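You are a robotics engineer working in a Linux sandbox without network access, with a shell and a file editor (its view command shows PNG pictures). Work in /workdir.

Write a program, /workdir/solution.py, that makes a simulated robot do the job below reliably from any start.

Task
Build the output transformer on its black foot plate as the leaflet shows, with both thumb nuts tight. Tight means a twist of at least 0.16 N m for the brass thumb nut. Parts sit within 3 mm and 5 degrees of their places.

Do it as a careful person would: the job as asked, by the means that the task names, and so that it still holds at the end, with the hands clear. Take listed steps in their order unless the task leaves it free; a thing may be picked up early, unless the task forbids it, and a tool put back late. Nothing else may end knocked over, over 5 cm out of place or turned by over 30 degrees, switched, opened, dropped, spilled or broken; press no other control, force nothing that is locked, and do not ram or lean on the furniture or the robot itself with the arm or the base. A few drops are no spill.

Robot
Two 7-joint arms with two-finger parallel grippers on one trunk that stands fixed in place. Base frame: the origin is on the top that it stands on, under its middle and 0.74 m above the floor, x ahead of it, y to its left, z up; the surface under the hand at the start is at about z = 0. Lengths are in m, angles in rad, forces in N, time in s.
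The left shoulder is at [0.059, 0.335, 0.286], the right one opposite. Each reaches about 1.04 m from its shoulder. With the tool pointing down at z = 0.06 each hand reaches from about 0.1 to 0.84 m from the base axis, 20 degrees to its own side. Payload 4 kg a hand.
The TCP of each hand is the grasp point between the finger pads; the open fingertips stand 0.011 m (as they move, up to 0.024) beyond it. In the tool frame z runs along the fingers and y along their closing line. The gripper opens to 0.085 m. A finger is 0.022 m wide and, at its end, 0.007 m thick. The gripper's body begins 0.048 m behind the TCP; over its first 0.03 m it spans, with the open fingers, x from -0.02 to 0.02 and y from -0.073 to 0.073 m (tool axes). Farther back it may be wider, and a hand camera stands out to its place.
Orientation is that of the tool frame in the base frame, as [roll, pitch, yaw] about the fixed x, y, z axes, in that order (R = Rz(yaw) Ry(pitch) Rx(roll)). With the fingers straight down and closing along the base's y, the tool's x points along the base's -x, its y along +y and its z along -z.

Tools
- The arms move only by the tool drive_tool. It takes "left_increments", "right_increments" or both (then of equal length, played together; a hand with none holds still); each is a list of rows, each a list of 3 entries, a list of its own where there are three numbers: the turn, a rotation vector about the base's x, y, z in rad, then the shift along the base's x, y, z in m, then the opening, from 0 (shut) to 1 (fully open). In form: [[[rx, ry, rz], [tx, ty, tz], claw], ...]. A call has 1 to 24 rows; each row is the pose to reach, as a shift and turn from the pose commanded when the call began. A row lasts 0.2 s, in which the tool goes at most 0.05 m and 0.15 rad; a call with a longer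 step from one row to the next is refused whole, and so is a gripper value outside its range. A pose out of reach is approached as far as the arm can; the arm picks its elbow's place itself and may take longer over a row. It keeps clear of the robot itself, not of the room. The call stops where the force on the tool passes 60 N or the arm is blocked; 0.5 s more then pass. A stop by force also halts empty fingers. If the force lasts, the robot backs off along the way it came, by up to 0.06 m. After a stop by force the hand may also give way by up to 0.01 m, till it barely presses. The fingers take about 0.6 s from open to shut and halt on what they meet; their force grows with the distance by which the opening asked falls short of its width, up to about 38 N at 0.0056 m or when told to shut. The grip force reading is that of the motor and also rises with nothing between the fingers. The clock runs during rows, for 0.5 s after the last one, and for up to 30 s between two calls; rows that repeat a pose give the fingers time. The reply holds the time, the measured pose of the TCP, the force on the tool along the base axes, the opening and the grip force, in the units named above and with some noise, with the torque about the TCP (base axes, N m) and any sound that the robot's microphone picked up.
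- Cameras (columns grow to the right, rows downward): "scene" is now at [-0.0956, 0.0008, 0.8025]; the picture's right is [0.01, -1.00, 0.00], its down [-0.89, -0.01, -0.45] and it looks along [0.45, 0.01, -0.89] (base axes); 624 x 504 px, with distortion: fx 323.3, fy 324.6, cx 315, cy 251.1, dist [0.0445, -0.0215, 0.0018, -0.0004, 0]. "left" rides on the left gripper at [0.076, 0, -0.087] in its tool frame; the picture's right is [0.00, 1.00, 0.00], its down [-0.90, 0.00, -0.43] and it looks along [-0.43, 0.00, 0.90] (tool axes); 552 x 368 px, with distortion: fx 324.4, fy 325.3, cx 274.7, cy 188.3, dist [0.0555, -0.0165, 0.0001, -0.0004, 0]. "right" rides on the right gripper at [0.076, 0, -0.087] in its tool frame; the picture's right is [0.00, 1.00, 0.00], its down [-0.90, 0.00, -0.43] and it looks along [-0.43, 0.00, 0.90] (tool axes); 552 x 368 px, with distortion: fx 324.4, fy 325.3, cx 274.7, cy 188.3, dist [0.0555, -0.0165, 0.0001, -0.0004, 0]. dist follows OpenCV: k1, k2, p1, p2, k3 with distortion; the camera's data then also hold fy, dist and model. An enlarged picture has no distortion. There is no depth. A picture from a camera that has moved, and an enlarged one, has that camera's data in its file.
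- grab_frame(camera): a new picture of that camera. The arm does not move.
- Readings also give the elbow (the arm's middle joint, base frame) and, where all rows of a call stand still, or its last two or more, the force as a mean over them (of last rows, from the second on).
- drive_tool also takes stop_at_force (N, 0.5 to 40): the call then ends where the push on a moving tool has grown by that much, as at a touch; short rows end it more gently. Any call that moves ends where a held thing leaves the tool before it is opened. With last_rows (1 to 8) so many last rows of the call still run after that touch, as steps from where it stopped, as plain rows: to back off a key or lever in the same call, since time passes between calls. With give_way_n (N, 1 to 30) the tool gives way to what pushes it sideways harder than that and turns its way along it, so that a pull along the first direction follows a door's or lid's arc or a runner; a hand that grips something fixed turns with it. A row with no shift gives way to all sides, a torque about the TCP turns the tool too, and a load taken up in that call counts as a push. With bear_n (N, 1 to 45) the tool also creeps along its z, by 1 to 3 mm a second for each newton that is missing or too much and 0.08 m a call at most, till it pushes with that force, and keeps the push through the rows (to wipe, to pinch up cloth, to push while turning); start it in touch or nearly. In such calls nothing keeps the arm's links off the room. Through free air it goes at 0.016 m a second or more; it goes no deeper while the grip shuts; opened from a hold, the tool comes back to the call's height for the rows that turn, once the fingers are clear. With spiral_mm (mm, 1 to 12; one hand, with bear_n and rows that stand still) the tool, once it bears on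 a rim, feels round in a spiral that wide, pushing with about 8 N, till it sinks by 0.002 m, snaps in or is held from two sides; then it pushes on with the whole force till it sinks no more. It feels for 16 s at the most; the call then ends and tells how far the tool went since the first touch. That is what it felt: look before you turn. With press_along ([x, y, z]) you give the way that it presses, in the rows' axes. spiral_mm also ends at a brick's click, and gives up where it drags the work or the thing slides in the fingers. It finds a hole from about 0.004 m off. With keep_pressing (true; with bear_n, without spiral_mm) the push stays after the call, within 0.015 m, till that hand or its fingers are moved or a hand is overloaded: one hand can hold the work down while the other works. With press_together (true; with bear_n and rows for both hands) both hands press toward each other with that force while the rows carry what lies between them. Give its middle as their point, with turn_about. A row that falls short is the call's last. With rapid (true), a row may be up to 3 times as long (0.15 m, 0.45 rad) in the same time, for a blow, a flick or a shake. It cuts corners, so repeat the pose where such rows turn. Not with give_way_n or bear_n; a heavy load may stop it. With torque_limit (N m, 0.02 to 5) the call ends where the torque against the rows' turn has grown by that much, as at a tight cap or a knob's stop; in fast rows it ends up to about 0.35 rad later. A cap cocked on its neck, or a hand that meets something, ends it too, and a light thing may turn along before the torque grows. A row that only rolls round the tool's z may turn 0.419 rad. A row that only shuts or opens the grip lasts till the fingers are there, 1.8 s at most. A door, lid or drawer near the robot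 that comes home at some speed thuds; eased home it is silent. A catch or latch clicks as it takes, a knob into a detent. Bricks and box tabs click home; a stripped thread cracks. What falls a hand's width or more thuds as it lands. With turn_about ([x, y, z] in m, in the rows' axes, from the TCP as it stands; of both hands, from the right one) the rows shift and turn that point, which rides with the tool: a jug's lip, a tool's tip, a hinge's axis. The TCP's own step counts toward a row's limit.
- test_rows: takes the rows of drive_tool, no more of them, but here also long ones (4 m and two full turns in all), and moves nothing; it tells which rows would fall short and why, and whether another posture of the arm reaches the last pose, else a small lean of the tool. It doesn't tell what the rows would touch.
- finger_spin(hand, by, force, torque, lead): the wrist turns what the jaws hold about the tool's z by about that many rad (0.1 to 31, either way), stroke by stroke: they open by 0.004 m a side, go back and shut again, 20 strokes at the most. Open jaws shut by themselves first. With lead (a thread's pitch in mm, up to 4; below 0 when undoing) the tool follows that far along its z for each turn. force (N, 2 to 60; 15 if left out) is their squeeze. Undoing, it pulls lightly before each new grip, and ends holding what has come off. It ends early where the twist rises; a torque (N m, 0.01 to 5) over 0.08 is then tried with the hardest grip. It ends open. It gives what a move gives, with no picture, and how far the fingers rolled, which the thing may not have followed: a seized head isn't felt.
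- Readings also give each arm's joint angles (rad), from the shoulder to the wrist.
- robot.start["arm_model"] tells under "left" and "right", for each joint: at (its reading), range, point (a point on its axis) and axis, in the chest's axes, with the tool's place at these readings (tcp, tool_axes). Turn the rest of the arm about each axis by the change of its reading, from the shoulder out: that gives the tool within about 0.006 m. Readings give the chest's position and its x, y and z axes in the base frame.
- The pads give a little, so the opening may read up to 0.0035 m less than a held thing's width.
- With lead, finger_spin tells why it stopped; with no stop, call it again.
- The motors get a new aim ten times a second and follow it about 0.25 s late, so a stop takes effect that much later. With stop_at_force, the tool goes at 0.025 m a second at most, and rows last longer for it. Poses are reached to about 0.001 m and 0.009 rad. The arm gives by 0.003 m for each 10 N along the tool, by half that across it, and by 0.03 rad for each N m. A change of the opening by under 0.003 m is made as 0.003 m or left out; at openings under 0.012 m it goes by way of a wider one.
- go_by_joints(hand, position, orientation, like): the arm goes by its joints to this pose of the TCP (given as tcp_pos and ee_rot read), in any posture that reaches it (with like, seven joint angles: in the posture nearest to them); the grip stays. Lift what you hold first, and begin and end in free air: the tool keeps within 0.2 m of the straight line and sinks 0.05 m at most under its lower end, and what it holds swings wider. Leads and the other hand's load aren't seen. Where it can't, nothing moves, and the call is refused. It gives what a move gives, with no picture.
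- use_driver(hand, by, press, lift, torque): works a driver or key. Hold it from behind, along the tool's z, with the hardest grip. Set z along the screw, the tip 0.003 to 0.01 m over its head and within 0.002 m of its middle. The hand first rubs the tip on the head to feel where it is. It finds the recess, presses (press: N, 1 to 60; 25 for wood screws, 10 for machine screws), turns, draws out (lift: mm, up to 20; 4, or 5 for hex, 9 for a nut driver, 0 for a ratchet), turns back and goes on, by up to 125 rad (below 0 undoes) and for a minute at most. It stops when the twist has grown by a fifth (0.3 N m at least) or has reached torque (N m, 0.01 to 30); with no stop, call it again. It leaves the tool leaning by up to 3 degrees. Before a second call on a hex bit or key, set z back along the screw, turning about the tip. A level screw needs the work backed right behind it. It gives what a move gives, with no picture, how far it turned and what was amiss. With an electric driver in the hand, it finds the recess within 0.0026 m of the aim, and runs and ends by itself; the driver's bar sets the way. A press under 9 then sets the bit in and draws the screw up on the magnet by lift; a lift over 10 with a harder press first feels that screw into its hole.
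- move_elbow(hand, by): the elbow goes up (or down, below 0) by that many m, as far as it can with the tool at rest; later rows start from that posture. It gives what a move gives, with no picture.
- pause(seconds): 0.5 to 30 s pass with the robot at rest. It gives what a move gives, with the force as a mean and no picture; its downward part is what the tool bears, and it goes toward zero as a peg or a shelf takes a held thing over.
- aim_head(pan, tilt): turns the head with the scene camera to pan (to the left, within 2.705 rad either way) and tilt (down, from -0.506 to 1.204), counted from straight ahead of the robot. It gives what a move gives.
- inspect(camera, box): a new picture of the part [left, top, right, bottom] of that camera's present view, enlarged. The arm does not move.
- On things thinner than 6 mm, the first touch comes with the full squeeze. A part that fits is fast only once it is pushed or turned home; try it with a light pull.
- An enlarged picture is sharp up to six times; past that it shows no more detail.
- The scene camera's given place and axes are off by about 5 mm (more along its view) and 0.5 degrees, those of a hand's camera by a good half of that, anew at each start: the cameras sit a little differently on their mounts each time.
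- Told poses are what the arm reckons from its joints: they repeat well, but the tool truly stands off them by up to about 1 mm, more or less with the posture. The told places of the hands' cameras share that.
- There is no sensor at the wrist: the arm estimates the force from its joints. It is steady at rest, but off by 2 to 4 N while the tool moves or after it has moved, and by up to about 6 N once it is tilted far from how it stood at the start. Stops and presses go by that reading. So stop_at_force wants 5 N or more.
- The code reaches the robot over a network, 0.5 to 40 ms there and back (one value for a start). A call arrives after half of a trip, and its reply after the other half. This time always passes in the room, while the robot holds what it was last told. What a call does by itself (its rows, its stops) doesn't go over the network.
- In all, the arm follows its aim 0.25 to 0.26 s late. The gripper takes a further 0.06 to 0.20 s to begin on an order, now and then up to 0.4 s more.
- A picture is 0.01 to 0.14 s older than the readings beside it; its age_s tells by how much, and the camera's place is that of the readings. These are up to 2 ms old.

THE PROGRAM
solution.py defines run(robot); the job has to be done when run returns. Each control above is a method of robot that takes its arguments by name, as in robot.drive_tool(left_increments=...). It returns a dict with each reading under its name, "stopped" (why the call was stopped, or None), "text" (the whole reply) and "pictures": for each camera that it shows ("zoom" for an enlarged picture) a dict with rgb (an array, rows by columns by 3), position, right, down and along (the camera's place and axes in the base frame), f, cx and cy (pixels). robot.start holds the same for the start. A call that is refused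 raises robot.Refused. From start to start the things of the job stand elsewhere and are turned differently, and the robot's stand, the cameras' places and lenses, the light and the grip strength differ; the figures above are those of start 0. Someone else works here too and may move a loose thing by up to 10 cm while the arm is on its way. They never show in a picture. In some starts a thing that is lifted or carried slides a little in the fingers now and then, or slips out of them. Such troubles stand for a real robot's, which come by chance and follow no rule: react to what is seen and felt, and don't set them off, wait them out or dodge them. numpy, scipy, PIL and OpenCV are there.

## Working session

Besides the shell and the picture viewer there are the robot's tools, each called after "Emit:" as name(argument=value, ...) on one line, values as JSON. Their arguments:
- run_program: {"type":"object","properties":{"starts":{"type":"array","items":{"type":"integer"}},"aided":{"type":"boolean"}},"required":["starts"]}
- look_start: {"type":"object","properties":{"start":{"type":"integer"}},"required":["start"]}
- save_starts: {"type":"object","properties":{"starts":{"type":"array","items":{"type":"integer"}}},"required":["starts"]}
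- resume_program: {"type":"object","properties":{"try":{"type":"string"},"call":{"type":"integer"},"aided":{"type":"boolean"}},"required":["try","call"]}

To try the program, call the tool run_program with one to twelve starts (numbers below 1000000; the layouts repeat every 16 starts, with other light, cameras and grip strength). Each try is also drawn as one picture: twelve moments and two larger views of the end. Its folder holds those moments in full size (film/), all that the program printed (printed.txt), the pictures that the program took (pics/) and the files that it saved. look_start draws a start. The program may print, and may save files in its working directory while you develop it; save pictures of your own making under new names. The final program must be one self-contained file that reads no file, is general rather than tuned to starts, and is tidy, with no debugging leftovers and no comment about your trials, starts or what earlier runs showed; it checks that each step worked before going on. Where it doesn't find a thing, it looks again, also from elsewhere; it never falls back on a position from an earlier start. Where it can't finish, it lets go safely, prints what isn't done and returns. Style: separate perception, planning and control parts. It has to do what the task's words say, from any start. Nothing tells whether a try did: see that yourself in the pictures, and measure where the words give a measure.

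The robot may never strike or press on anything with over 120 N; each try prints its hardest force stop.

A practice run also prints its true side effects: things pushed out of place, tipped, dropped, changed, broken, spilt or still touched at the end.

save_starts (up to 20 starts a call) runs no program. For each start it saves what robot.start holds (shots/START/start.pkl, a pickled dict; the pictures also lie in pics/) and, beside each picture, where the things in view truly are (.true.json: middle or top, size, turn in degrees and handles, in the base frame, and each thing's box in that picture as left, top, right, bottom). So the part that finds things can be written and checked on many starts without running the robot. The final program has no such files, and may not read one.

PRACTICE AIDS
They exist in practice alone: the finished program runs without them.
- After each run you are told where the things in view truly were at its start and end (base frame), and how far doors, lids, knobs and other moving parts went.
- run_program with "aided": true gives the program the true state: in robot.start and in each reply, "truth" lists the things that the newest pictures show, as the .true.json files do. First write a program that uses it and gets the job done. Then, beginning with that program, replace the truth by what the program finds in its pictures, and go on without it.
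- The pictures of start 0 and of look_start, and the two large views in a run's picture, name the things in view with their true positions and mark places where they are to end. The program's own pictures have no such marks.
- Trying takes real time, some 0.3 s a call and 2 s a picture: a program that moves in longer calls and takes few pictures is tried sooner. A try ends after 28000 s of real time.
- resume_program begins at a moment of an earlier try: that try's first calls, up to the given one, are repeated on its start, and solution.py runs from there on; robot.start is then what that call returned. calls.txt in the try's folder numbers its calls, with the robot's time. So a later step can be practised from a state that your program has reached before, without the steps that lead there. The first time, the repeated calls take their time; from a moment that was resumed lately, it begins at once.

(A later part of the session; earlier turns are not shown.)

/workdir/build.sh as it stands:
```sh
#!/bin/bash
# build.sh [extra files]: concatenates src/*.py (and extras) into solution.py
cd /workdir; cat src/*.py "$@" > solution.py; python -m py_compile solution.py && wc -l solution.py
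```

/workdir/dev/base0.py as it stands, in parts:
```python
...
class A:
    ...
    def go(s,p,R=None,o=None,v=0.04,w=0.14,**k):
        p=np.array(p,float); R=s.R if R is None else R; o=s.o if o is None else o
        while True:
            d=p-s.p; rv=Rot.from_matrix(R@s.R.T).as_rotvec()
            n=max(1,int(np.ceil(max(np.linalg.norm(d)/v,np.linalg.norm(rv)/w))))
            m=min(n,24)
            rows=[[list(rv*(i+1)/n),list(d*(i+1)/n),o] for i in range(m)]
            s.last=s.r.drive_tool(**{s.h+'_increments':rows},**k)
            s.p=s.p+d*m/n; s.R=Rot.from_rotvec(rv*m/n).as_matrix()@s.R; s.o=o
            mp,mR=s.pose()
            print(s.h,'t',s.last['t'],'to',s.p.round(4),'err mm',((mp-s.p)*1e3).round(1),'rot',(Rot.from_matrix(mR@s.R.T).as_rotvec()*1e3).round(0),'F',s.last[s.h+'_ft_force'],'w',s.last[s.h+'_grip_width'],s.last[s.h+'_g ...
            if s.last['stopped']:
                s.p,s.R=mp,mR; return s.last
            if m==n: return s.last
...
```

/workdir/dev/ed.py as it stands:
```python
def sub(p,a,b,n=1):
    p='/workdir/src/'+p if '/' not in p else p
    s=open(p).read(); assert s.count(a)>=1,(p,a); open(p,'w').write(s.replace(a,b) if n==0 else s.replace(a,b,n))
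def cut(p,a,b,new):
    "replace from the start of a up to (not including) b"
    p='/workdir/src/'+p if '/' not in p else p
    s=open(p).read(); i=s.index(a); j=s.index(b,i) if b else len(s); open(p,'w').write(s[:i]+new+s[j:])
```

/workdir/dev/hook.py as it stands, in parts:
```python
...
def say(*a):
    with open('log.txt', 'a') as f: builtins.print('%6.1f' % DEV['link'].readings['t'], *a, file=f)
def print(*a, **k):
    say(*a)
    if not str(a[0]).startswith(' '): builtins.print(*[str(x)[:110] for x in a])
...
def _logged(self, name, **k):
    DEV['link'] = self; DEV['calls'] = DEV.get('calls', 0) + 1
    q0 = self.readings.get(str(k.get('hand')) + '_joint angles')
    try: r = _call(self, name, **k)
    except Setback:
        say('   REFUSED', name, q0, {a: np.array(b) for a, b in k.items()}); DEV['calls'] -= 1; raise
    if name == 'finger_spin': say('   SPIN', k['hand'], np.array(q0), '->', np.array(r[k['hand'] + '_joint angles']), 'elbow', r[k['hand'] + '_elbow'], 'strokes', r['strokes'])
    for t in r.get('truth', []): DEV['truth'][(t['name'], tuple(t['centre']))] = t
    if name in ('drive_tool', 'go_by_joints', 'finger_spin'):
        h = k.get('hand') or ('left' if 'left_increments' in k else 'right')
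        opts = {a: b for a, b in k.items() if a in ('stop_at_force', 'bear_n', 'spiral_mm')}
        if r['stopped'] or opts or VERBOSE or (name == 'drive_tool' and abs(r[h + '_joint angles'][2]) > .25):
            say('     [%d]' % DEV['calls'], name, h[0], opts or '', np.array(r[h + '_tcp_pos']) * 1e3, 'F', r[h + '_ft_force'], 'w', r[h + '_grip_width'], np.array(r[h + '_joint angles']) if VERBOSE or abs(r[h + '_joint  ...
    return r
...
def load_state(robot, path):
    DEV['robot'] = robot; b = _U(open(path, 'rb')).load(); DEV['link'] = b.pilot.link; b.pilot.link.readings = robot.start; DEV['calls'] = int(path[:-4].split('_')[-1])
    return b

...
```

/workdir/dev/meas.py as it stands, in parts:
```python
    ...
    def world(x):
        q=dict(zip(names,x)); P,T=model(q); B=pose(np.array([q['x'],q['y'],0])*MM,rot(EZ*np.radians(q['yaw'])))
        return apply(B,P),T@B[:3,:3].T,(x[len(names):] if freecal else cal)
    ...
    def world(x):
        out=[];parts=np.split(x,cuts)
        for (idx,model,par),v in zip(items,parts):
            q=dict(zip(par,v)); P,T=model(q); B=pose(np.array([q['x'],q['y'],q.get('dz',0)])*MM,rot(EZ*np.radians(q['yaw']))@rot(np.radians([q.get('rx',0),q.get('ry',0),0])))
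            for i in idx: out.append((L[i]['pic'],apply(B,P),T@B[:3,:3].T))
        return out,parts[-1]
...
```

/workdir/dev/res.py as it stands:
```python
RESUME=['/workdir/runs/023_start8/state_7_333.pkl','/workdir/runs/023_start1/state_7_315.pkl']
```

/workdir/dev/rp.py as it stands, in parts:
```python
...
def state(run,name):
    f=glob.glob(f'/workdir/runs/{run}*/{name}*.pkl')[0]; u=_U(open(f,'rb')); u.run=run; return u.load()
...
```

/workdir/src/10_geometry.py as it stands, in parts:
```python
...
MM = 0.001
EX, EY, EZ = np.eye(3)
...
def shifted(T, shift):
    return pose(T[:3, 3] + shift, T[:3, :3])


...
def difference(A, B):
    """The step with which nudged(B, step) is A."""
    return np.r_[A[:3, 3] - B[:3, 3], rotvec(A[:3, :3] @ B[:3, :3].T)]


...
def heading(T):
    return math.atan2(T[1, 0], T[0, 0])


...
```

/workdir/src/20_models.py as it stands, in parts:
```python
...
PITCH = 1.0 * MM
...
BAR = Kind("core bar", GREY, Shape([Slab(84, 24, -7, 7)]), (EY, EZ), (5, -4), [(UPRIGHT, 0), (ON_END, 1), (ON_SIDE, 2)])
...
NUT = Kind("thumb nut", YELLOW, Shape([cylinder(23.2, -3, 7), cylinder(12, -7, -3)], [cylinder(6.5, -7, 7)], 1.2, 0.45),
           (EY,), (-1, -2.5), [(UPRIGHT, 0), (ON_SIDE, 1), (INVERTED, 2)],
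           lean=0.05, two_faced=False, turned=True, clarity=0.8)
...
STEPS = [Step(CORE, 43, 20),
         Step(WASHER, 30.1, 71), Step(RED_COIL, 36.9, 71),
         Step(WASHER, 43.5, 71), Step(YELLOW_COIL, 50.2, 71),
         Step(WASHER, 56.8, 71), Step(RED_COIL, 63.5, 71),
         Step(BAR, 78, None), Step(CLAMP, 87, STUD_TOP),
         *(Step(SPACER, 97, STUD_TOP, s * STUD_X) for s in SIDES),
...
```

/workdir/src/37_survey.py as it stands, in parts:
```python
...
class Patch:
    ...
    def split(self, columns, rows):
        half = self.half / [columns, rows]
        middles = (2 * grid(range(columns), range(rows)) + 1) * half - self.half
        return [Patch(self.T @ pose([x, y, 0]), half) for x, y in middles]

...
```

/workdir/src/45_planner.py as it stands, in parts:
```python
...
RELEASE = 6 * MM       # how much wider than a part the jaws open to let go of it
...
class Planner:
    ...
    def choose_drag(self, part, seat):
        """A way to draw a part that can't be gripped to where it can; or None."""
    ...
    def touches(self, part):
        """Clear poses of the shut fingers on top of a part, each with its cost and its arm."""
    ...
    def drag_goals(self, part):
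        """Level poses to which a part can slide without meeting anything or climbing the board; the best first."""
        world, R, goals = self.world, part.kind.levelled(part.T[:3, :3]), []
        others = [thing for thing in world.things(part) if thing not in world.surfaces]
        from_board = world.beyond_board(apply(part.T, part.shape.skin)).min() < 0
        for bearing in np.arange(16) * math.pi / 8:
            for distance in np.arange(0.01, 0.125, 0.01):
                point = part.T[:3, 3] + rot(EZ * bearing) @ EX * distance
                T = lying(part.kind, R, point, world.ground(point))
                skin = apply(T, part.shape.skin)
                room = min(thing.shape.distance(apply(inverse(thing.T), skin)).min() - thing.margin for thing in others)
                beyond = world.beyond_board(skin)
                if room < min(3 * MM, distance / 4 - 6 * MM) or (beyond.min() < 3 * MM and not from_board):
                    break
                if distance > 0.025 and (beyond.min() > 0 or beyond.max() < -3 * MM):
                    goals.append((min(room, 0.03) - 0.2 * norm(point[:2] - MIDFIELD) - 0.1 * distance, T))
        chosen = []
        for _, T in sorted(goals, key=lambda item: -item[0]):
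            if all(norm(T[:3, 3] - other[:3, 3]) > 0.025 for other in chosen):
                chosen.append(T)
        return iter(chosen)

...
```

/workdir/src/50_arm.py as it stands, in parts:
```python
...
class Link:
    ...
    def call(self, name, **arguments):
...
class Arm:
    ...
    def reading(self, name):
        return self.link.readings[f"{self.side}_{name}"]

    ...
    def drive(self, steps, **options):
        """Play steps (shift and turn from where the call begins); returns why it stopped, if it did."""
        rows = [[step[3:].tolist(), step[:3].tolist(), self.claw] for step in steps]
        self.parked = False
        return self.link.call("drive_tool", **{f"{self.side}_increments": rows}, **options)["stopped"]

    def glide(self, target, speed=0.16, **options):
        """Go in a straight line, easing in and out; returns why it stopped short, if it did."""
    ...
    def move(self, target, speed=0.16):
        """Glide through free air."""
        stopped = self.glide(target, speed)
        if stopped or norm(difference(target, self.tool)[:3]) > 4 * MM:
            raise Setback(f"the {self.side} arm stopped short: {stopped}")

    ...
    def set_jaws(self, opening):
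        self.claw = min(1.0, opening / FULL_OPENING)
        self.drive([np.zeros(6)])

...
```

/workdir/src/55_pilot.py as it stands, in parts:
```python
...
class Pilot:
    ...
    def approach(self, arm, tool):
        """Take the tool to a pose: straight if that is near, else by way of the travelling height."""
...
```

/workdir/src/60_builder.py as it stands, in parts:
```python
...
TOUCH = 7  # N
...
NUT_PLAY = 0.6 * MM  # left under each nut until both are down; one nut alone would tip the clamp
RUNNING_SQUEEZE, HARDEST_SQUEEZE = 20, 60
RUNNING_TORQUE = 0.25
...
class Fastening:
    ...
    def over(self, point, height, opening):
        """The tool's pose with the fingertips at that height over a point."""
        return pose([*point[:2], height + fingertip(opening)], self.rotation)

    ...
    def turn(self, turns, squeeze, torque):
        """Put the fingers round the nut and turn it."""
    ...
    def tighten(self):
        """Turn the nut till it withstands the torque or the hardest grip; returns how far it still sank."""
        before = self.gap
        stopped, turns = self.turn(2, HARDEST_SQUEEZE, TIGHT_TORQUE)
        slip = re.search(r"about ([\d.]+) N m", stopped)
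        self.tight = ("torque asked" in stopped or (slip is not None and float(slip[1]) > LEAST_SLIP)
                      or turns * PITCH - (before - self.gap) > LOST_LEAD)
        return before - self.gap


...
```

View /workdir/runs/025_start8/film.png

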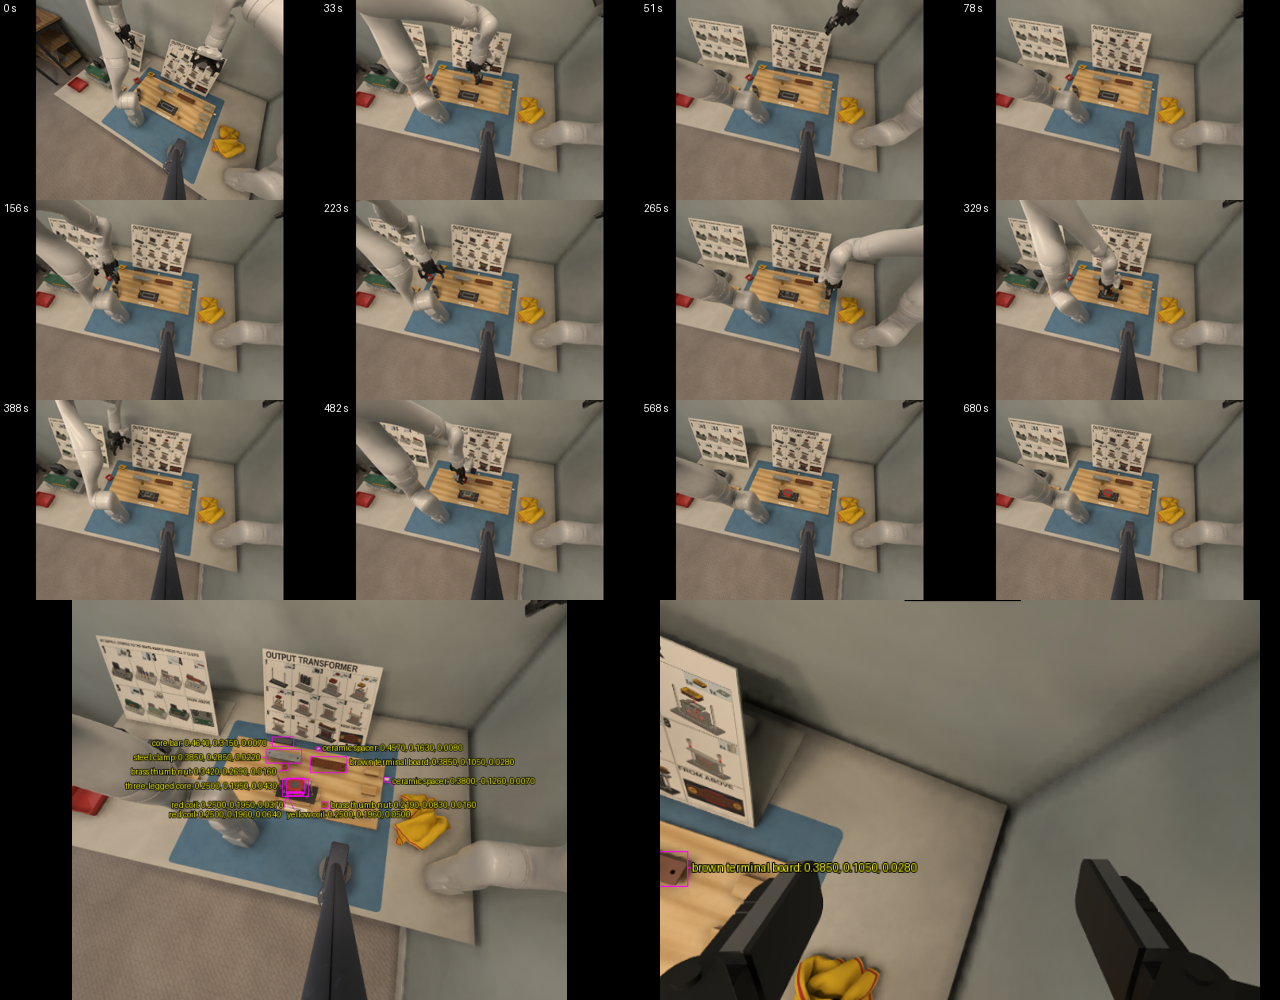

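```bash
cd /workdir && cat > /tmp/e.py <<'E'
exec(open('/workdir/dev/ed.py').read())
sub('45_planner.py','np.arange(0.01, 0.125, 0.01)','np.arange(0.01, 0.2, 0.01)')
sub('45_planner.py','''        for bearing in np.arange(16) * math.pi / 8:''','''        for bearing in heading(world.board.T) + np.arange(16) * math.pi / 8:''')
sub('45_planner.py','''                if room < min(3 * MM, distance / 4 - 6 * MM) or (beyond.min() < 3 * MM and not from_board):''','''                if room < min(0.0, distance / 4 - 8 * MM) or (beyond.min() < -1.5 * MM and not from_board):''')
sub('45_planner.py','''(beyond.min() > 0 or beyond.max() < -3 * MM)''','''(beyond.min() > -1.5 * MM or beyond.max() < -3 * MM)''')
sub('45_planner.py','''part.shape.skin)).min() < 0
''','''part.shape.skin)).min() < -1.5 * MM
''')
E
python /tmp/e.py; cat > /tmp/t.py <<'E'
exec(open('/workdir/dev/rp.py').read())
np.set_printoptions(precision=2,suppress=True,linewidth=200)
for run,n in (('025_start8','state_7_384'),):
    b=state(run,n); w=b.world
    print([(l.T[:3,3]*1e3, heading(l.T)) for l in w.leaflets])
    part=[p for p in w.loose if p.kind is BAR][0]
    t=time.time(); print([(T[:3,3]*1e3).round().tolist() for T in b.planner.drag_goals(part)], time.time()-t)
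    t=time.time(); print(len(list(b.planner.touches(part))), time.time()-t)
    t=time.time(); d=b.planner.choose_drag(part,w.foot.T@STEPS[7].seat); print(time.time()-t)
    if d: print(d.arm.side,d.tool[:3],d.goal[:3,3]*1e3)
E
python /tmp/t.py
cat > dev/x1.py <<'E'

def twist(f, tag):
    arm, width = f.arm, NUT.size[1]
    tool = f.over(f.seat[:3, 3], f.seated_top + f.gap - NUT.shape.high[2] - NUT.depths[0], width)
    f.pilot.approach(arm, shifted(tool, EZ * 0.014))
    arm.set_jaws(width + 2 * RELEASE)
    arm.glide(tool, 0.02, stop_at_force=TOUCH + 2)
    def roll(a, n=3):
        arm.drive([np.r_[0, 0, 0, 0, 0, -a * (i + 1) / n] for i in range(n)] + [np.r_[0, 0, 0, 0, 0, -a]] * 3)
        return round(arm.reading('moment')[2], 3)
    out = [roll(-0.2), roll(0.2), roll(0.2), roll(-0.2), roll(-0.2), roll(0.2)]
    arm.set_jaws(0); out.append(('shut', arm.reading('moment')[2], arm.reading('gripper_force'), arm.opening))
    out += [roll(0.05), roll(0.1), roll(0.2), roll(0.2)]
    arm.set_jaws(width + 2 * RELEASE); out.append(('open', arm.reading('moment')[2]))
    out += [roll(0.1), roll(-0.65)]
    print('twist', tag); say(out, arm.joints)
    arm.move(shifted(arm.tool, EZ * 0.018), 0.05)
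def run(robot):
    b = load_state(robot, '/workdir/runs/026_start1/state_14_629.pkl')
    for f in b.fastenings[::-1]:
        twist(f, 'loose')
        f.turn(min(3.8, (f.gap - NUT_PLAY) / PITCH), RUNNING_SQUEEZE, RUNNING_TORQUE)
    for f in b.fastenings * 2:
        f.tighten(); twist(f, 'tight')
E
./build.sh dev/hook.py dev/x1.py; grep -n "^629\|^315\|^1 " runs/026_start1/calls.txt
```

```text
[(array([483.34, 188.9 ,  15.42]), -1.598305098236514), (array([428.1 , 787.85,  14.4 ]), -1.579262121349528)]
[[464.0, 226.0, 7.0], [464.0, 256.0, 7.0], [464.0, 286.0, 7.0], [464.0, 346.0, 7.0], [464.0, 376.0, 7.0], [464.0, 476.0, 7.0], [464.0, 406.0, 7.0], [464.0, 436.0, 7.0], [463.0, 506.0, 7.0]] 0.14240336418151855
37 1.3005578517913818
10.75150990486145
left [[-1.    0.    0.    0.46]
 [ 0.    0.83  0.56  0.3 ]
 [ 0.    0.56 -0.83  0.04]] [463.51 475.5    7.  ]
2464 solution.py
1:1 1.6 s drive_tool
315:315 395.1 s inspect
629:629 951.6 s drive_tool
```

Emit:
resume_program(try="026_start1", call=629)

```text
start 1: the program ran to its end; ended at 1647 s after 188 calls; force stops 0; side effects: none; picture: runs/027_start1/film.png
truly, at the start (base frame, m): three-legged core middle [0.249, 0.181, 0.037], turned 142.0 degrees; insulating washer middle [0.275, -0.267, 0.024], turned -90.0 degrees; red coil middle [0.344, 0.349, 0.006], turned -16.0 degrees; insulating washer middle [0.36, -0.267, 0.024], turned -90.0 degrees; yellow coil middle [0.352, 0.151, 0.015], turned 9.0 degrees; insulating washer middle [0.445, -0.267, 0.024], turned -90.0 degrees; red coil middle [0.472, 0.212, 0.015], turned -168.0 degrees; core bar middle [0.105, 0.197, 0.007], turned 49.0 degrees; steel clamp middle [0.435, 0.085, 0.022], turned -90.0 degrees; ceramic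 spacer middle [0.312, -0.36, 0.008], turned -15.0 degrees; ceramic spacer middle [0.245, -0.16, 0.017], turned 47.0 degrees; brown terminal board middle [0.435, -0.095, 0.028], turned -90.0 degrees; brass thumb nut middle [0.291, -0.126, 0.016], turned 12.0 degrees; brass thumb nut middle [0.212, 0.069, 0.011], turned -160.0 degrees; transformer leaflet middle [0.624, 0.03, 0.133], turned -90.0 degrees; transformer kit board middle [0.36, -0.005, 0.012], turned -90.0 degrees
truly, at the end (base frame, m): three-legged core middle [0.3, -0.005, 0.043], turned 90.0 degrees; insulating washer middle [0.3, -0.005, 0.03], turned -90.0 degrees; red coil middle [0.3, -0.005, 0.064], turned -90.0 degrees; insulating washer middle [0.3, -0.005, 0.043], turned -90.0 degrees; yellow coil middle [0.301, -0.005, 0.05], turned -90.0 degrees; insulating washer middle [0.3, -0.005, 0.057], turned -91.0 degrees; red coil middle [0.3, -0.005, 0.037], turned 90.0 degrees; core bar middle [0.301, -0.005, 0.078], turned 89.0 degrees; steel clamp middle [0.438, 0.083, 0.022], turned -89.0 degrees; ceramic spacer middle [0.299, -0.064, 0.023], turned -23.0 degrees; ceramic spacer middle [0.3, 0.053, 0.023], turned 91.0 degrees; brown terminal board middle [0.3, -0.005, 0.09], turned -90.0 degrees; brass thumb nut middle [0.299, -0.063, 0.116], turned 27.0 degrees; brass thumb nut middle [0.301, 0.053, 0.116], turned 179.0 degrees; black foot plate middle [0.3, -0.005, 0.063], turned -91.0 degrees; transformer kit board middle [0.36, -0.005, 0.012], turned -90.0 degrees
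twist loose
twist loose
twist tight
twist tight
twist tight
twist tight
```

```bash
cd /workdir && grep -vE "drive_tool|SPIN" runs/027_start1/log.txt | cut -c1-260
```

```text
 978.3 twist loose
 978.3 [0.1, 0.05, 0.05, 0.04, 0.1, 0.15, ('shut', 0.12, 22.5, 0.0237), 0.2, 0.12, 0.17, 0.07, ('open', 0.09), 0.2, -0.05] [ 0.84  0.35 -0.    2.04  0.01  0.75  1.51]
1049.6    spun 2.8 None 17.593
1070.4    gap 0.8 -3.09
1103.2 twist loose
1103.2 [0.05, 0.05, 0.12, 0.13, -0.04, -0.09, ('shut', -0.09, 22.5, 0.0239), -0.13, 0.04, 0.04, -0.13, ('open', -0.04), 0.25, 0.03] [ 0.99  0.52 -0.03  1.74  0.02  0.89 -0.5 ]
1170.8    spun 3.1 None 15.708
1194.8    gap 1.4 -3.38
1252.3    spun 2 None 12.566
1276.5    gap 0.3 -3.38
1301.5 twist tight
1301.5 [0.14, 0.13, -0.08, -0.03, 0.07, -0.04, ('shut', -0.06, 23.0, 0.0239), 0.08, 0.02, 0.16, 0.13, ('open', 0.02), 0.12, 0.09] [ 0.99  0.53 -0.03  1.74  0.02  0.88 -0.51]
1375.5    spun 2 None 12.566
1391.2    gap 0.3 -3.09
1416.0 twist tight
1416.0 [0.08, 0.28, -0.01, 0.06, -0.03, 0.18, ('shut', 0.14, 22.8, 0.0232), 0.21, 0.19, 0.17, 0.18, ('open', 0.04), -0.03, 0.08] [ 0.82  0.35 -0.02  2.05  0.01  0.74  1.51]
1485.1    spun 2 None 12.566
1510.0    gap 0.1 -3.38
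1534.8 twist tight
1534.8 [0.03, 0.08, 0.12, 0.2, 0.1, 0.09, ('shut', 0.1, 22.8, 0.0239), 0.26, 0.05, 0.31, 0.12, ('open', 0.01), -0.08, 0.07] [ 0.99  0.52 -0.03  1.74  0.02  0.87 -0.5 ]
1605.8    spun 2 None 12.566
1621.1    gap 0.4 -3.09
1646.0 twist tight
1646.0 [0.11, 0.05, 0.17, 0.16, -0.08, 0.12, ('shut', 0.07, 23.0, 0.0237), 0.07, 0.1, 0.01, 0.16, ('open', 0.1), -0.01, -0.01] [ 0.83  0.36 -0.    2.04  0.    0.75  1.51]
```

```bash
cd /workdir && cat > /tmp/t.py <<'E'
exec(open('/workdir/dev/rp.py').read())
import subprocess
for d in sorted(glob.glob('runs/*/state_14*.pkl')):
    run=d.split('/')[1]
    if run==globals().get('last'): continue
    last=run
    try:
        b=state(run,d.split('/')[2][:-4]); r=b.pilot.link.readings
        print(run,[(r[s+'_gripper_force'],r[s+'_grip_width']) for s in('left','right')], re.findall(r'about ([\d.]+) N m',open(f'runs/{run}/log.txt').read())[:8], open(f'runs/{run}/log.txt').read().count('torque asked'))
    except Exception as e: print(run,repr(e)[:80])
E
python /tmp/t.py; ls runs/027_start1; tail -5 runs/027_start1/printed.txt
```

```text
018_start2 [(0.1, 0.0348), (0.1, 0.036)] [] 0
019_start2 [(0.1, 0.0847), (22.3, 0.0)] ['0.35', '0.35', '0.38', '0.38'] 0
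021_start10 [(0.0, 0.0853), (23.4, 0.0)] ['0.41', '0.41', '0.39', '0.39', '0.37', '0.37', '0.38', '0.38'] 0
021_start4 [(33.5, 0.0), (0.1, 0.0847)] [] 6
023_start14 [(30.7, 0.0), (0.1, 0.0291)] [] 8
023_start7 [(0.2, 0.0853), (23.5, 0.0)] ['0.35', '0.35', '0.32', '0.32', '0.33', '0.33', '0.39', '0.39'] 0
026_start1 [(0.0, 0.0848), (19.2, 0.0)] [] 0
calls.txt
film
film.png
log.txt
printed.txt
solution.py
twist loose
twist tight
twist tight
twist tight
twist tight
```

```bash
cd /workdir && cat > dev/x1.py <<'E'

def twist(f, tag):
    arm, width = f.arm, NUT.size[1]
    tool = f.over(f.seat[:3, 3], f.seated_top + f.gap - NUT.shape.high[2] - NUT.depths[0], width)
    f.pilot.approach(arm, shifted(tool, EZ * 0.014))
    arm.set_jaws(width + 2 * RELEASE)
    arm.glide(tool, 0.02, stop_at_force=TOUCH + 2)
    def mean(tag, n=12, s=0.5):
        v = [f.pilot.link.call('pause', seconds=s)[arm.side + '_moment'][2] for _ in range(n)]
        say('  ', tag, np.array(v), 'mean %.3f' % np.mean(v))
    def roll(a, n=3):
        arm.drive([np.r_[0, 0, 0, 0, 0, -a * (i + 1) / n] for i in range(n)])
    roll(-0.3); roll(0.1); mean('open'); mean('open long', 5, 5)
    arm.set_jaws(0); mean('shut')
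    roll(0.15); mean('rolled')
    roll(0.15); mean('rolled'); mean('long', 5, 5)
    arm.set_jaws(width + 2 * RELEASE); mean('open again')
    roll(0.15); mean('open rolled')
    roll(-0.25)
    arm.move(shifted(arm.tool, EZ * 0.018), 0.05)
def run(robot):
    b = load_state(robot, '/workdir/runs/026_start1/state_14_629.pkl')
    f = b.fastenings[1]
    twist(f, 'loose')
    f.turn(min(3.8, (f.gap - NUT_PLAY) / PITCH), RUNNING_SQUEEZE, RUNNING_TORQUE)
    f.tighten(); twist(f, 'tight')
E
./build.sh dev/hook.py dev/x1.py
```

```text
2466 solution.py
```

Emit:
resume_program(try="026_start1", call=629)

```text
start 1: the program ran to its end; ended at 1408 s after 212 calls; force stops 0; side effects: none; picture: runs/028_start1/film.png
truly, at the start (base frame, m): three-legged core middle [0.249, 0.181, 0.037], turned 142.0 degrees; insulating washer middle [0.275, -0.267, 0.024], turned -90.0 degrees; red coil middle [0.344, 0.349, 0.006], turned -16.0 degrees; insulating washer middle [0.36, -0.267, 0.024], turned -90.0 degrees; yellow coil middle [0.352, 0.151, 0.015], turned 9.0 degrees; insulating washer middle [0.445, -0.267, 0.024], turned -90.0 degrees; red coil middle [0.472, 0.212, 0.015], turned -168.0 degrees; core bar middle [0.105, 0.197, 0.007], turned 49.0 degrees; steel clamp middle [0.435, 0.085, 0.022], turned -90.0 degrees; ceramic spacer middle [0.312, -0.36, 0.008], turned -15.0 degrees; ceramic spacer middle [0.245, -0.16, 0.017], turned 47.0 degrees; brown terminal board middle [0.435, -0.095, 0.028], turned -90.0 degrees; brass thumb nut middle [0.291, -0.126, 0.016], turned 12.0 degrees; brass thumb nut middle [0.212, 0.069, 0.011], turned -160.0 degrees; transformer leaflet middle [0.624, 0.03, 0.133], turned -90.0 degrees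; transformer kit board middle [0.36, -0.005, 0.012], turned -90.0 degrees
truly, at the end (base frame, m): three-legged core middle [0.3, -0.004, 0.043], turned 90.0 degrees; insulating washer middle [0.3, -0.004, 0.03], turned -90.0 degrees; red coil middle [0.3, -0.004, 0.064], turned -90.0 degrees; insulating washer middle [0.3, -0.005, 0.043], turned -90.0 degrees; yellow coil middle [0.301, -0.005, 0.05], turned -90.0 degrees; insulating washer middle [0.3, -0.005, 0.057], turned -91.0 degrees; red coil middle [0.3, -0.004, 0.037], turned 90.0 degrees; core bar middle [0.301, -0.004, 0.078], turned 89.0 degrees; steel clamp middle [0.438, 0.084, 0.022], turned -89.0 degrees; ceramic spacer middle [0.299, -0.063, 0.023], turned -22.0 degrees; ceramic spacer middle [0.3, 0.053, 0.023], turned 91.0 degrees; brown terminal board middle [0.3, -0.004, 0.09], turned -90.0 degrees; brass thumb nut middle [0.3, -0.063, 0.116], turned 27.0 degrees; brass thumb nut middle [0.301, 0.053, 0.119], turned 1.0 degrees; black foot plate middle [0.3, -0.005, 0.063], turned -91.0 degrees; transformer kit board middle [0.36, -0.005, 0.012], turned -90.0 degrees
```

```bash
cd /workdir && grep -vE "drive_tool|SPIN" runs/028_start1/log.txt | cut -c1-260
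```

```text
 970.1    open [0.1  0.09 0.11 0.1  0.09 0.11 0.1  0.11 0.1  0.1  0.1  0.09] mean 0.100
 997.7    open long [0.09 0.09 0.1  0.07 0.09] mean 0.088
1010.7    shut [0.14 0.13 0.13 0.13 0.13 0.13 0.13 0.14 0.14 0.14 0.14 0.14] mean 0.135
1024.0    rolled [0.1  0.1  0.13 0.14 0.13 0.11 0.12 0.11 0.12 0.12 0.12 0.11] mean 0.118
1037.3    rolled [0.04 0.04 0.05 0.04 0.07 0.05 0.06 0.07 0.06 0.09 0.09 0.07] mean 0.061
1064.9    long [0.06 0.07 0.08 0.09 0.08] mean 0.076
1077.9    open again [0.06 0.05 0.06 0.05 0.05 0.05 0.08 0.07 0.09 0.07 0.07 0.05] mean 0.062
1091.2    open rolled [ 0.01  0.    0.    0.01  0.    0.01 -0.01  0.01  0.    0.   -0.01  0.  ] mean 0.002
1162.4    spun 2.8 None 17.593
1183.0    gap 1.0 -3.09
1251.9    spun 2 None 12.566
1267.2    gap 0.3 -3.09
1284.1    open [0.09 0.1  0.1  0.09 0.09 0.1  0.08 0.07 0.07 0.1  0.1  0.1 ] mean 0.091
1311.6    open long [0.08 0.07 0.09 0.09 0.11] mean 0.088
1324.9    shut [0.07 0.05 0.05 0.07 0.08 0.06 0.08 0.08 0.08 0.08 0.08 0.07] mean 0.071
1338.2    rolled [0.04 0.03 0.05 0.05 0.03 0.02 0.03 0.03 0.02 0.02 0.02 0.02] mean 0.030
1351.5    rolled [0.22 0.2  0.2  0.23 0.19 0.21 0.2  0.22 0.19 0.2  0.2  0.2 ] mean 0.205
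1379.1    long [0.18 0.18 0.19 0.21 0.21] mean 0.194
1392.4    open again [0.13 0.12 0.11 0.12 0.12 0.13 0.14 0.12 0.12 0.11 0.12 0.13] mean 0.122
1405.6    open rolled [0.05 0.07 0.06 0.08 0.06 0.07 0.05 0.06 0.05 0.06 0.05 0.04] mean 0.058
```

```bash
cd /workdir && cat > dev/x1.py <<'E'

def twist(f, tag):
    arm, width = f.arm, NUT.size[1]
    tool = f.over(f.seat[:3, 3], f.seated_top + f.gap - NUT.shape.high[2] - NUT.depths[0], width)
    f.pilot.approach(arm, shifted(tool, EZ * 0.014))
    arm.set_jaws(width + 2 * RELEASE)
    arm.glide(tool, 0.02, stop_at_force=TOUCH + 2)
    def roll(a, n=8, **k):
        return arm.drive([np.r_[0, 0, 0, 0, 0, -a * (i + 1) / n] for i in range(n)], **k)
    for shut in (0, 1):
        for lim in (0.1, 0.15, 0.2, 0.25, 0.3, 0.35, 0.4)[:7 if shut else 4]:
            out = []
            for _ in range(6):
                if shut: arm.set_jaws(0)
                s = roll(0.3, torque_limit=lim)
                out.append((int(bool(s)), round(-difference(arm.tool, tool)[5], 2)))
                if shut: arm.set_jaws(width + 2 * RELEASE)
                arm.glide(tool)
            say('LIM', shut, lim, out)
    arm.move(shifted(arm.tool, EZ * 0.018), 0.05)
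def run(robot):
    b = load_state(robot, '/workdir/runs/026_start1/state_14_629.pkl')
    f = b.fastenings[1]
    f.turn(min(3.8, (f.gap - NUT_PLAY) / PITCH), RUNNING_SQUEEZE, RUNNING_TORQUE)
    f.tighten(); f.tighten(); twist(f, 'tight')
E
./build.sh dev/hook.py dev/x1.py
```

```text
2465 solution.py
```

Emit:
resume_program(try="026_start1", call=629)

```text
start 1: the program ran to its end; ended at 1510 s after 255 calls; force stops 0; side effects: none; picture: runs/029_start1/film.png
truly, at the start (base frame, m): three-legged core middle [0.249, 0.181, 0.037], turned 142.0 degrees; insulating washer middle [0.275, -0.267, 0.024], turned -90.0 degrees; red coil middle [0.344, 0.349, 0.006], turned -16.0 degrees; insulating washer middle [0.36, -0.267, 0.024], turned -90.0 degrees; yellow coil middle [0.352, 0.151, 0.015], turned 9.0 degrees; insulating washer middle [0.445, -0.267, 0.024], turned -90.0 degrees; red coil middle [0.472, 0.212, 0.015], turned -168.0 degrees; core bar middle [0.105, 0.197, 0.007], turned 49.0 degrees; steel clamp middle [0.435, 0.085, 0.022], turned -90.0 degrees; ceramic spacer middle [0.312, -0.36, 0.008], turned -15.0 degrees; ceramic spacer middle [0.245, -0.16, 0.017], turned 47.0 degrees; brown terminal board middle [0.435, -0.095, 0.028], turned -90.0 degrees; brass thumb nut middle [0.291, -0.126, 0.016], turned 12.0 degrees; brass thumb nut middle [0.212, 0.069, 0.011], turned -160.0 degrees; transformer leaflet middle [0.624, 0.03, 0.133], turned -90.0 degrees; transformer kit board middle [0.36, -0.005, 0.012], turned -90.0 degrees
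truly, at the end (base frame, m): three-legged core middle [0.3, -0.005, 0.043], turned 90.0 degrees; insulating washer middle [0.3, -0.005, 0.03], turned -90.0 degrees; red coil middle [0.3, -0.005, 0.064], turned -90.0 degrees; insulating washer middle [0.3, -0.005, 0.043], turned -90.0 degrees; yellow coil middle [0.301, -0.005, 0.05], turned -90.0 degrees; insulating washer middle [0.3, -0.005, 0.057], turned -91.0 degrees; red coil middle [0.3, -0.005, 0.037], turned 90.0 degrees; core bar middle [0.301, -0.005, 0.078], turned 90.0 degrees; steel clamp middle [0.438, 0.084, 0.022], turned -89.0 degrees; ceramic spacer middle [0.3, -0.064, 0.023], turned -22.0 degrees; ceramic spacer middle [0.3, 0.052, 0.023], turned 91.0 degrees; brown terminal board middle [0.3, -0.005, 0.09], turned -90.0 degrees; brass thumb nut middle [0.299, -0.063, 0.116], turned 27.0 degrees; brass thumb nut middle [0.301, 0.053, 0.119], turned 1.0 degrees; black foot plate middle [0.3, -0.005, 0.063], turned -91.0 degrees; transformer kit board middle [0.36, -0.005, 0.012], turned -90.0 degrees
```

```bash
cd /workdir && grep -vE "drive_tool|SPIN" runs/029_start1/log.txt | cut -c1-260
```

```text
1023.3    spun 2.8 None 17.593
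1043.9    gap 0.9 -3.09
1108.8    spun 2 None 12.566
1124.5    gap 0.4 -3.09
1187.1    spun 2 None 12.566
1202.8    gap 0.5 -3.09
1227.2 LIM 0 0.1 [(1, np.float64(0.16)), (0, np.float64(0.3)), (1, np.float64(0.17)), (0, np.float64(0.3)), (0, np.float64(0.3)), (1, np.float64(0.27))]
1248.0 LIM 0 0.15 [(0, np.float64(0.3)), (0, np.float64(0.31)), (0, np.float64(0.29)), (0, np.float64(0.3)), (1, np.float64(0.12)), (0, np.float64(0.3))]
1270.7 LIM 0 0.2 [(0, np.float64(0.3)), (0, np.float64(0.3)), (1, np.float64(0.13)), (0, np.float64(0.3)), (1, np.float64(0.29)), (0, np.float64(0.3))]
1292.5 LIM 0 0.25 [(0, np.float64(0.3)), (0, np.float64(0.3)), (0, np.float64(0.3)), (0, np.float64(0.3)), (0, np.float64(0.3)), (0, np.float64(0.3))]
1315.3 LIM 1 0.1 [(1, np.float64(0.02)), (1, np.float64(0.07)), (1, np.float64(0.06)), (1, np.float64(0.05)), (1, np.float64(0.04)), (1, np.float64(0.03))]
1337.8 LIM 1 0.15 [(1, np.float64(0.03)), (1, np.float64(0.06)), (1, np.float64(0.05)), (1, np.float64(0.06)), (1, np.float64(0.08)), (1, np.float64(0.06))]
1366.9 LIM 1 0.2 [(0, np.float64(0.29)), (1, np.float64(0.1)), (0, np.float64(0.29)), (1, np.float64(0.06)), (1, np.float64(0.13)), (1, np.float64(0.1))]
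1402.0 LIM 1 0.25 [(0, np.float64(0.29)), (1, np.float64(0.09)), (0, np.float64(0.3)), (1, np.float64(0.17)), (0, np.float64(0.3)), (0, np.float64(0.3))]
1433.1 LIM 1 0.3 [(1, np.float64(0.11)), (1, np.float64(0.07)), (0, np.float64(0.3)), (1, np.float64(0.09)), (0, np.float64(0.29)), (1, np.float64(0.11))]
1471.2 LIM 1 0.35 [(0, np.float64(0.3)), (1, np.float64(0.15)), (0, np.float64(0.29)), (0, np.float64(0.29)), (0, np.float64(0.3)), (0, np.float64(0.3))]
1509.5 LIM 1 0.4 [(0, np.float64(0.3)), (1, np.float64(0.11)), (0, np.float64(0.29)), (0, np.float64(0.3)), (0, np.float64(0.3)), (0, np.float64(0.29))]
```

```bash
cd /workdir && ./build.sh dev/hook.py dev/res.py
```

```text
2441 solution.py
```

Emit:
resume_program(try="023_start8", call=333)

```text
start 8: the program ran to its end; ended at 2335 s after 740 calls; force stops 0; side effects: none; picture: runs/030_start8/film.png
truly, at the start (base frame, m): three-legged core middle [0.219, 0.433, 0.037], turned -149.0 degrees; insulating washer middle [0.225, -0.067, 0.024], turned -90.0 degrees; insulating washer middle [0.31, -0.067, 0.024], turned -90.0 degrees; yellow coil middle [0.459, 0.477, 0.012], turned -92.0 degrees; insulating washer middle [0.395, -0.067, 0.024], turned -90.0 degrees; red coil middle [0.343, 0.547, 0.006], turned 64.0 degrees; core bar middle [0.463, 0.329, 0.011], turned -90.0 degrees; steel clamp middle [0.385, 0.285, 0.022], turned -90.0 degrees; ceramic spacer middle [0.38, -0.126, 0.007], turned -180.0 degrees; ceramic spacer middle [0.457, 0.163, 0.008], turned -84.0 degrees; brown terminal board middle [0.385, 0.105, 0.028], turned -90.0 degrees; brass thumb nut middle [0.219, 0.083, 0.016], turned -122.0 degrees; brass thumb nut middle [0.342, 0.269, 0.016],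 turned 79.0 degrees; power supply leaflet middle [0.528, 0.795, 0.133], turned -90.0 degrees; steel thumb nut middle [0.195, 0.733, 0.119], turned -90.0 degrees; small plywood block middle [0.2, 0.61, 0.009], turned -90.0 degrees
truly, at the end (base frame, m): three-legged core middle [0.25, 0.195, 0.043], turned 90.0 degrees; red coil middle [0.25, 0.195, 0.037], turned -90.0 degrees; insulating washer middle [0.25, 0.195, 0.043], turned -89.0 degrees; yellow coil middle [0.25, 0.196, 0.05], turned -90.0 degrees; red coil middle [0.25, 0.196, 0.064], turned -90.0 degrees; core bar middle [0.25, 0.195, 0.078], turned -90.0 degrees; steel clamp middle [0.25, 0.196, 0.084], turned -90.0 degrees; ceramic spacer middle [0.279, 0.135, 0.023], turned 104.0 degrees; ceramic spacer middle [0.249, 0.253, 0.097], turned -83.0 degrees; brown terminal board middle [0.385, 0.105, 0.028], turned -90.0 degrees; brass thumb nut middle [0.219, 0.083, 0.016], turned -122.0 degrees; brass thumb nut middle [0.342, 0.269, 0.016], turned 79.0 degrees
Setback: the core bar isn't where it was seen
Setback: the spacer doesn't go home
Setback: the spacer isn't seen in its place
Setback: the spacer isn't where it was seen
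Setback: the spacer isn't where it was seen
Setback: the spacer isn't where it was seen
Setback: the spacer isn't where it was seen
Setback: the spacer isn't where it was seen
Setback: the spacer isn't where it was seen
Setback: the spacer isn't where it was seen
Setback: the spacer isn't where it was seen
Setback: the spacer isn't where it was seen
gave up too many attempts have failed
sim 2335 s, real 2130 s
```

```bash
cd /workdir && grep -vE "SPIN|plan .* None|aim error|find_in_hand" runs/030_start8/log.txt | cut -c1-200 | head -70
```

```text
 496.4 STEP 7 core bar 333
 501.3    follow #0 q0.79 m0.88 at [462.11 328.74  13.55] moved [ -0.73  -0.37   1.95 -41.89  50.72  -1.67] 1.7s
 504.4    follow #1 q0.94 m1.04 at [462.55 329.16  11.2 ] moved [ 0.44  0.42 -2.35 31.58 38.21  2.98] 0.2s
 504.4    follow #2 q0.82 m0.92 at [462.4  329.22  10.84] moved [-0.15  0.06 -0.35  3.27 -4.31 -1.13] 0.3s
 504.4    plan core bar 1 ('left', 'cost 1.49', 'tilt 0', 'yaw -90', 'open 29', array([ 0.  ,  0.  , 19.12])) 3.6s
 542.3      [343] drive_tool l {'stop_at_force': 7} [455.2 330.1  38.9] F [-1.1, -0.9, -0.8] w 0.0 q3 -0.01 stopped in row 11 (left hand): the force on the tool changed by as much as was asked; the co
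 547.6      [344] drive_tool l {'bear_n': 10} [431.9 303.8  34.7] F [3.7, 6.7, 11.2] w 0.0 q3 0.05 
 554.4    follow #3 None
 557.0    follow #4 None
 559.6    follow #5 None
 562.1    follow #6 None
 564.8    follow #7 None
 564.8 !! SETBACK the core bar isn't where it was seen
 564.8 Setback: the core bar isn't where it was seen
 566.8 STEP 7 core bar 359
 569.5    refine #8 q0.69 at [309.53 195.1    0.57] moved [-0.83  0.    0.53 -1.93 -2.15 -2.2 ] 0.3s
 569.5    forgot []
 569.5    pick_out (0, 0.88) 9 2.1s [('core bar', [465.0, 314.0, 7.0], 0)] missing []
 569.5    pick_out (1, 0.82) 9 0.1s [] missing []
 581.3    follow #12 q0.98 m1.09 at [463.97 314.     7.  ] moved [-1.08 -0.44  0.   -1.63  5.22 -0.3 ] 0.2s
 582.8    follow #13 q0.98 m1.09 at [463.92 313.83   7.  ] moved [-0.06 -0.18  0.    1.53 -6.    0.64] 0.2s
 582.8    follow #14 q0.98 m1.09 at [463.96 313.92   7.  ] moved [ 0.04  0.1   0.   -0.44  3.1  -0.26] 0.2s
 582.8    plan core bar 1 ('left', 'cost 1.70', 'tilt 0', 'yaw -90', 'open 36', array([ 0.  ,  0.  , 28.12])) 0.4s
 604.3      [380] drive_tool l {'stop_at_force': 7} [463.7 300.4  36.2] F [1.5, -0.9, 0.6] w 0.0 q3 0.05 stopped in row 11 (left hand): the force on the tool changed by as much as was asked; the comma
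 609.6      [381] drive_tool l {'bear_n': 10} [464.8 459.3  36.2] F [-1.5, -5.0, 9.9] w 0.0 q3 0.17 
 618.1    follow #15 q0.94 m1.05 at [465.26 472.83   7.  ] moved [ 1.49 -1.09  0.    0.19 -1.25 37.77] 0.2s
 619.6    follow #16 q0.89 m0.99 at [464.97 472.72   7.  ] moved [-0.29 -0.11 -0.   -0.55  1.21  0.02] 0.2s
 619.6    follow #17 q0.92 m1.02 at [465.11 472.81   7.  ] moved [ 0.14  0.09  0.    1.3  -1.31  0.04] 0.3s
 619.6    plan core bar 1 ('left', 'cost 1.71', 'tilt 0', 'yaw -88', 'open 36', array([ 0.  ,  0.  , 28.12])) 0.4s
 623.8    follow #18 q0.94 m1.04 at [464.99 472.72   7.  ] moved [-0.12 -0.08 -0.   -0.95  0.1  -0.58] 1.8s
 623.8    plan core bar 1 ('left', 'cost 1.67', 'tilt 0', 'yaw -88', 'open 36', array([-0.  ,  0.  , 28.12])) 0.4s
 627.4    follow #19 q1.00 m1.11 at [464.96 472.53   7.  ] moved [-0.04 -0.19 -0.   -1.34  1.38 -0.82] 0.2s
 627.4    follow #20 q0.96 m1.07 at [464.96 472.62   7.  ] moved [ 0.01  0.09  0.    0.36 -1.28  0.26] 0.3s
 631.0      [396] drive_tool l {'stop_at_force': 9} [464.1 473.9  34.6] F [-1.7, -0.2, -0.2] w 0.0364 q3 0.01 
 639.3    find_known #22 q0.82 at [250.53 194.63  -0.39] moved [ 0.18 -0.4  -0.36 -1.82  0.58  0.41] 0.8s
 645.6      [414] drive_tool l {'stop_at_force': 7} [250.4 196.2 106.1] F [0.6, -1.2, -4.5] w 0.024 q3 -0.01 stopped in row 3 (left hand): the force on the tool changed by as much as was asked; the co
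 646.9      [415] drive_tool l {'stop_at_force': 7} [250.2 196.7 106.3] F [0.8, -1.7, -2.4] w 0.024 q3 -0.01 stopped in row 1 (left hand): the force on the tool changed by as much as was asked; the co
 653.5    find_known #28 q0.94 at [250.85 195.35  76.72] moved [ 0.36  0.6  -0.9   1.08 -2.01 -1.21] 0.4s
 653.5    seated core bar 0.94 [ 0.36  0.6  -0.9   1.08 -2.01 -1.21]
 653.5    find_near_seat #30 q0.94 at [250.89 195.37  76.54] moved [ 0.4   0.62 -1.07  4.82 -9.09 -0.9 ] 0.7s
 653.5 STEP 8 clamp 423
 653.5    plan clamp 1 ('left', 'cost 0.86', 'tilt 0', 'yaw -90', 'open 44', array([ 0.  ,  0.  , 16.77])) 1.0s
 657.9    follow #32 q0.78 m0.92 at [385.2  284.98  25.15] moved [ 0.27  0.13  0.   -0.82 -0.84 -0.5 ] 0.7s
 657.9    plan clamp 1 ('left', 'cost 0.84', 'tilt 0', 'yaw -90', 'open 44', array([-0.  ,  0.  , 16.77])) 1.0s
 661.0    follow #33 q0.97 m1.14 at [385.33 284.83  25.15] moved [ 0.13 -0.16  0.   -0.09  0.81  1.07] 0.3s
 661.0    follow #34 q0.86 m1.01 at [385.25 284.9   25.15] moved [-0.07  0.07  0.    0.07 -0.7  -0.34] 0.4s
 665.0      [430] drive_tool l {'stop_at_force': 9} [385.  285.4  41.9] F [-1.4, -0.2, -1.4] w 0.0439 q3 -0.02 
 675.5    find_known #36 q0.80 at [250.3  195.    -0.17] moved [-0.05 -0.03 -0.15  0.91  0.72  0.18] 1.1s
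 682.3      [452] drive_tool l {'stop_at_force': 7} [249.4 195.3 136. ] F [-0.9, -1.7, -0.7] w 0.034 q3 -0.12 
 684.9      [453] drive_tool l {'stop_at_force': 7} [250.  195.5 103.7] F [-0.2, 1.4, -0.4] w 0.034 q3 -0.11 stopped in row 9 (left hand): the force on the tool changed by as much as was asked; the co
 694.9    find_known #44 q0.83 at [250.21 195.19  87.41] moved [-0.05  0.29  0.58  0.12  0.07 -0.68] 0.6s
 694.9    seated clamp 0.83 [-0.05  0.29  0.58  0.12  0.07 -0.68]
 694.9    find_near_seat #48 None
 694.9 STEP 9 spacer 465
 694.9    plan spacer 1 ('right', 'cost 1.34', 'tilt 8', 'yaw -180', 'open 24', array([ 8.  ,  0.  , 18.55])) 4.5s
 710.8    follow #52 q0.96 m1.07 at [457.1  163.03   8.  ] moved [-1.2  -0.36  0.   -0.43 -1.43  0.  ] 0.6s
 710.8    plan spacer 1 ('right', 'cost 0.84', 'tilt 0', 'yaw -180', 'open 24', array([ 8.  ,  0.  , 18.55])) 2.9s
 716.8    follow #53 q0.96 m1.06 at [456.8 162.8   8. ] moved [-0.3  -0.23 -0.    0.54  0.95  0.  ] 0.6s
 716.8    follow #54 q0.96 m1.07 at [456.94 162.93   8.  ] moved [ 0.14  0.13  0.   -0.63 -1.39 -0.  ] 0.9s
 721.6      [474] drive_tool r {'stop_at_force': 9} [465.8 162.2  26.9] F [0.2, -0.7, -0.6] w 0.0244 q3 -0.06 
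 728.2    find_known #56 q0.77 at [250.01 194.79  -0.39] moved [-0.35 -0.24 -0.36 -1.3   1.13 -1.38] 0.6s
 734.4      [492] drive_tool r {'stop_at_force': 7} [258.5 252.6 139.8] F [0.6, -1.7, 0.0] w 0.0139 q3 -0.02 
 736.3      [493] drive_tool r {'stop_at_force': 7} [258.6 252.7 116.5] F [0.2, -1.9, 1.5] w 0.0139 q3 0.00 
 743.0    find_known #62 q0.95 at [249.59 253.24  96.99] moved [-0.43  0.35  0.44 -0.02 -2.84  0.03] 0.3s
 743.0    seated spacer 0.95 [-0.43  0.35  0.44 -0.02 -2.84  0.03]
 743.0 STEP 10 spacer 501
 743.0    plan spacer 4 ('left', 'cost 9.64', 'tilt 27', 'yaw -86', 'open 19', array([ 0.  ,  0.  , 26.05])) 8.5s
 761.4    follow #64 q0.92 m1.02 at [ 379.63 -126.11    7.  ] moved [  0.01   1.63  -0.82 123.51   0.14  65.62] 0.6s
 761.4    plan spacer 32 ('left', 'cost 0.50', 'tilt 0', 'yaw -90', 'open 26', array([-4.  ,  0.  , 20.05])) 1.1s
 776.4    follow #65 q0.93 m1.04 at [ 379.88 -126.61    7.  ] moved [ 0.26 -0.5   0.    0.2   0.    0.1 ] 0.6s
```

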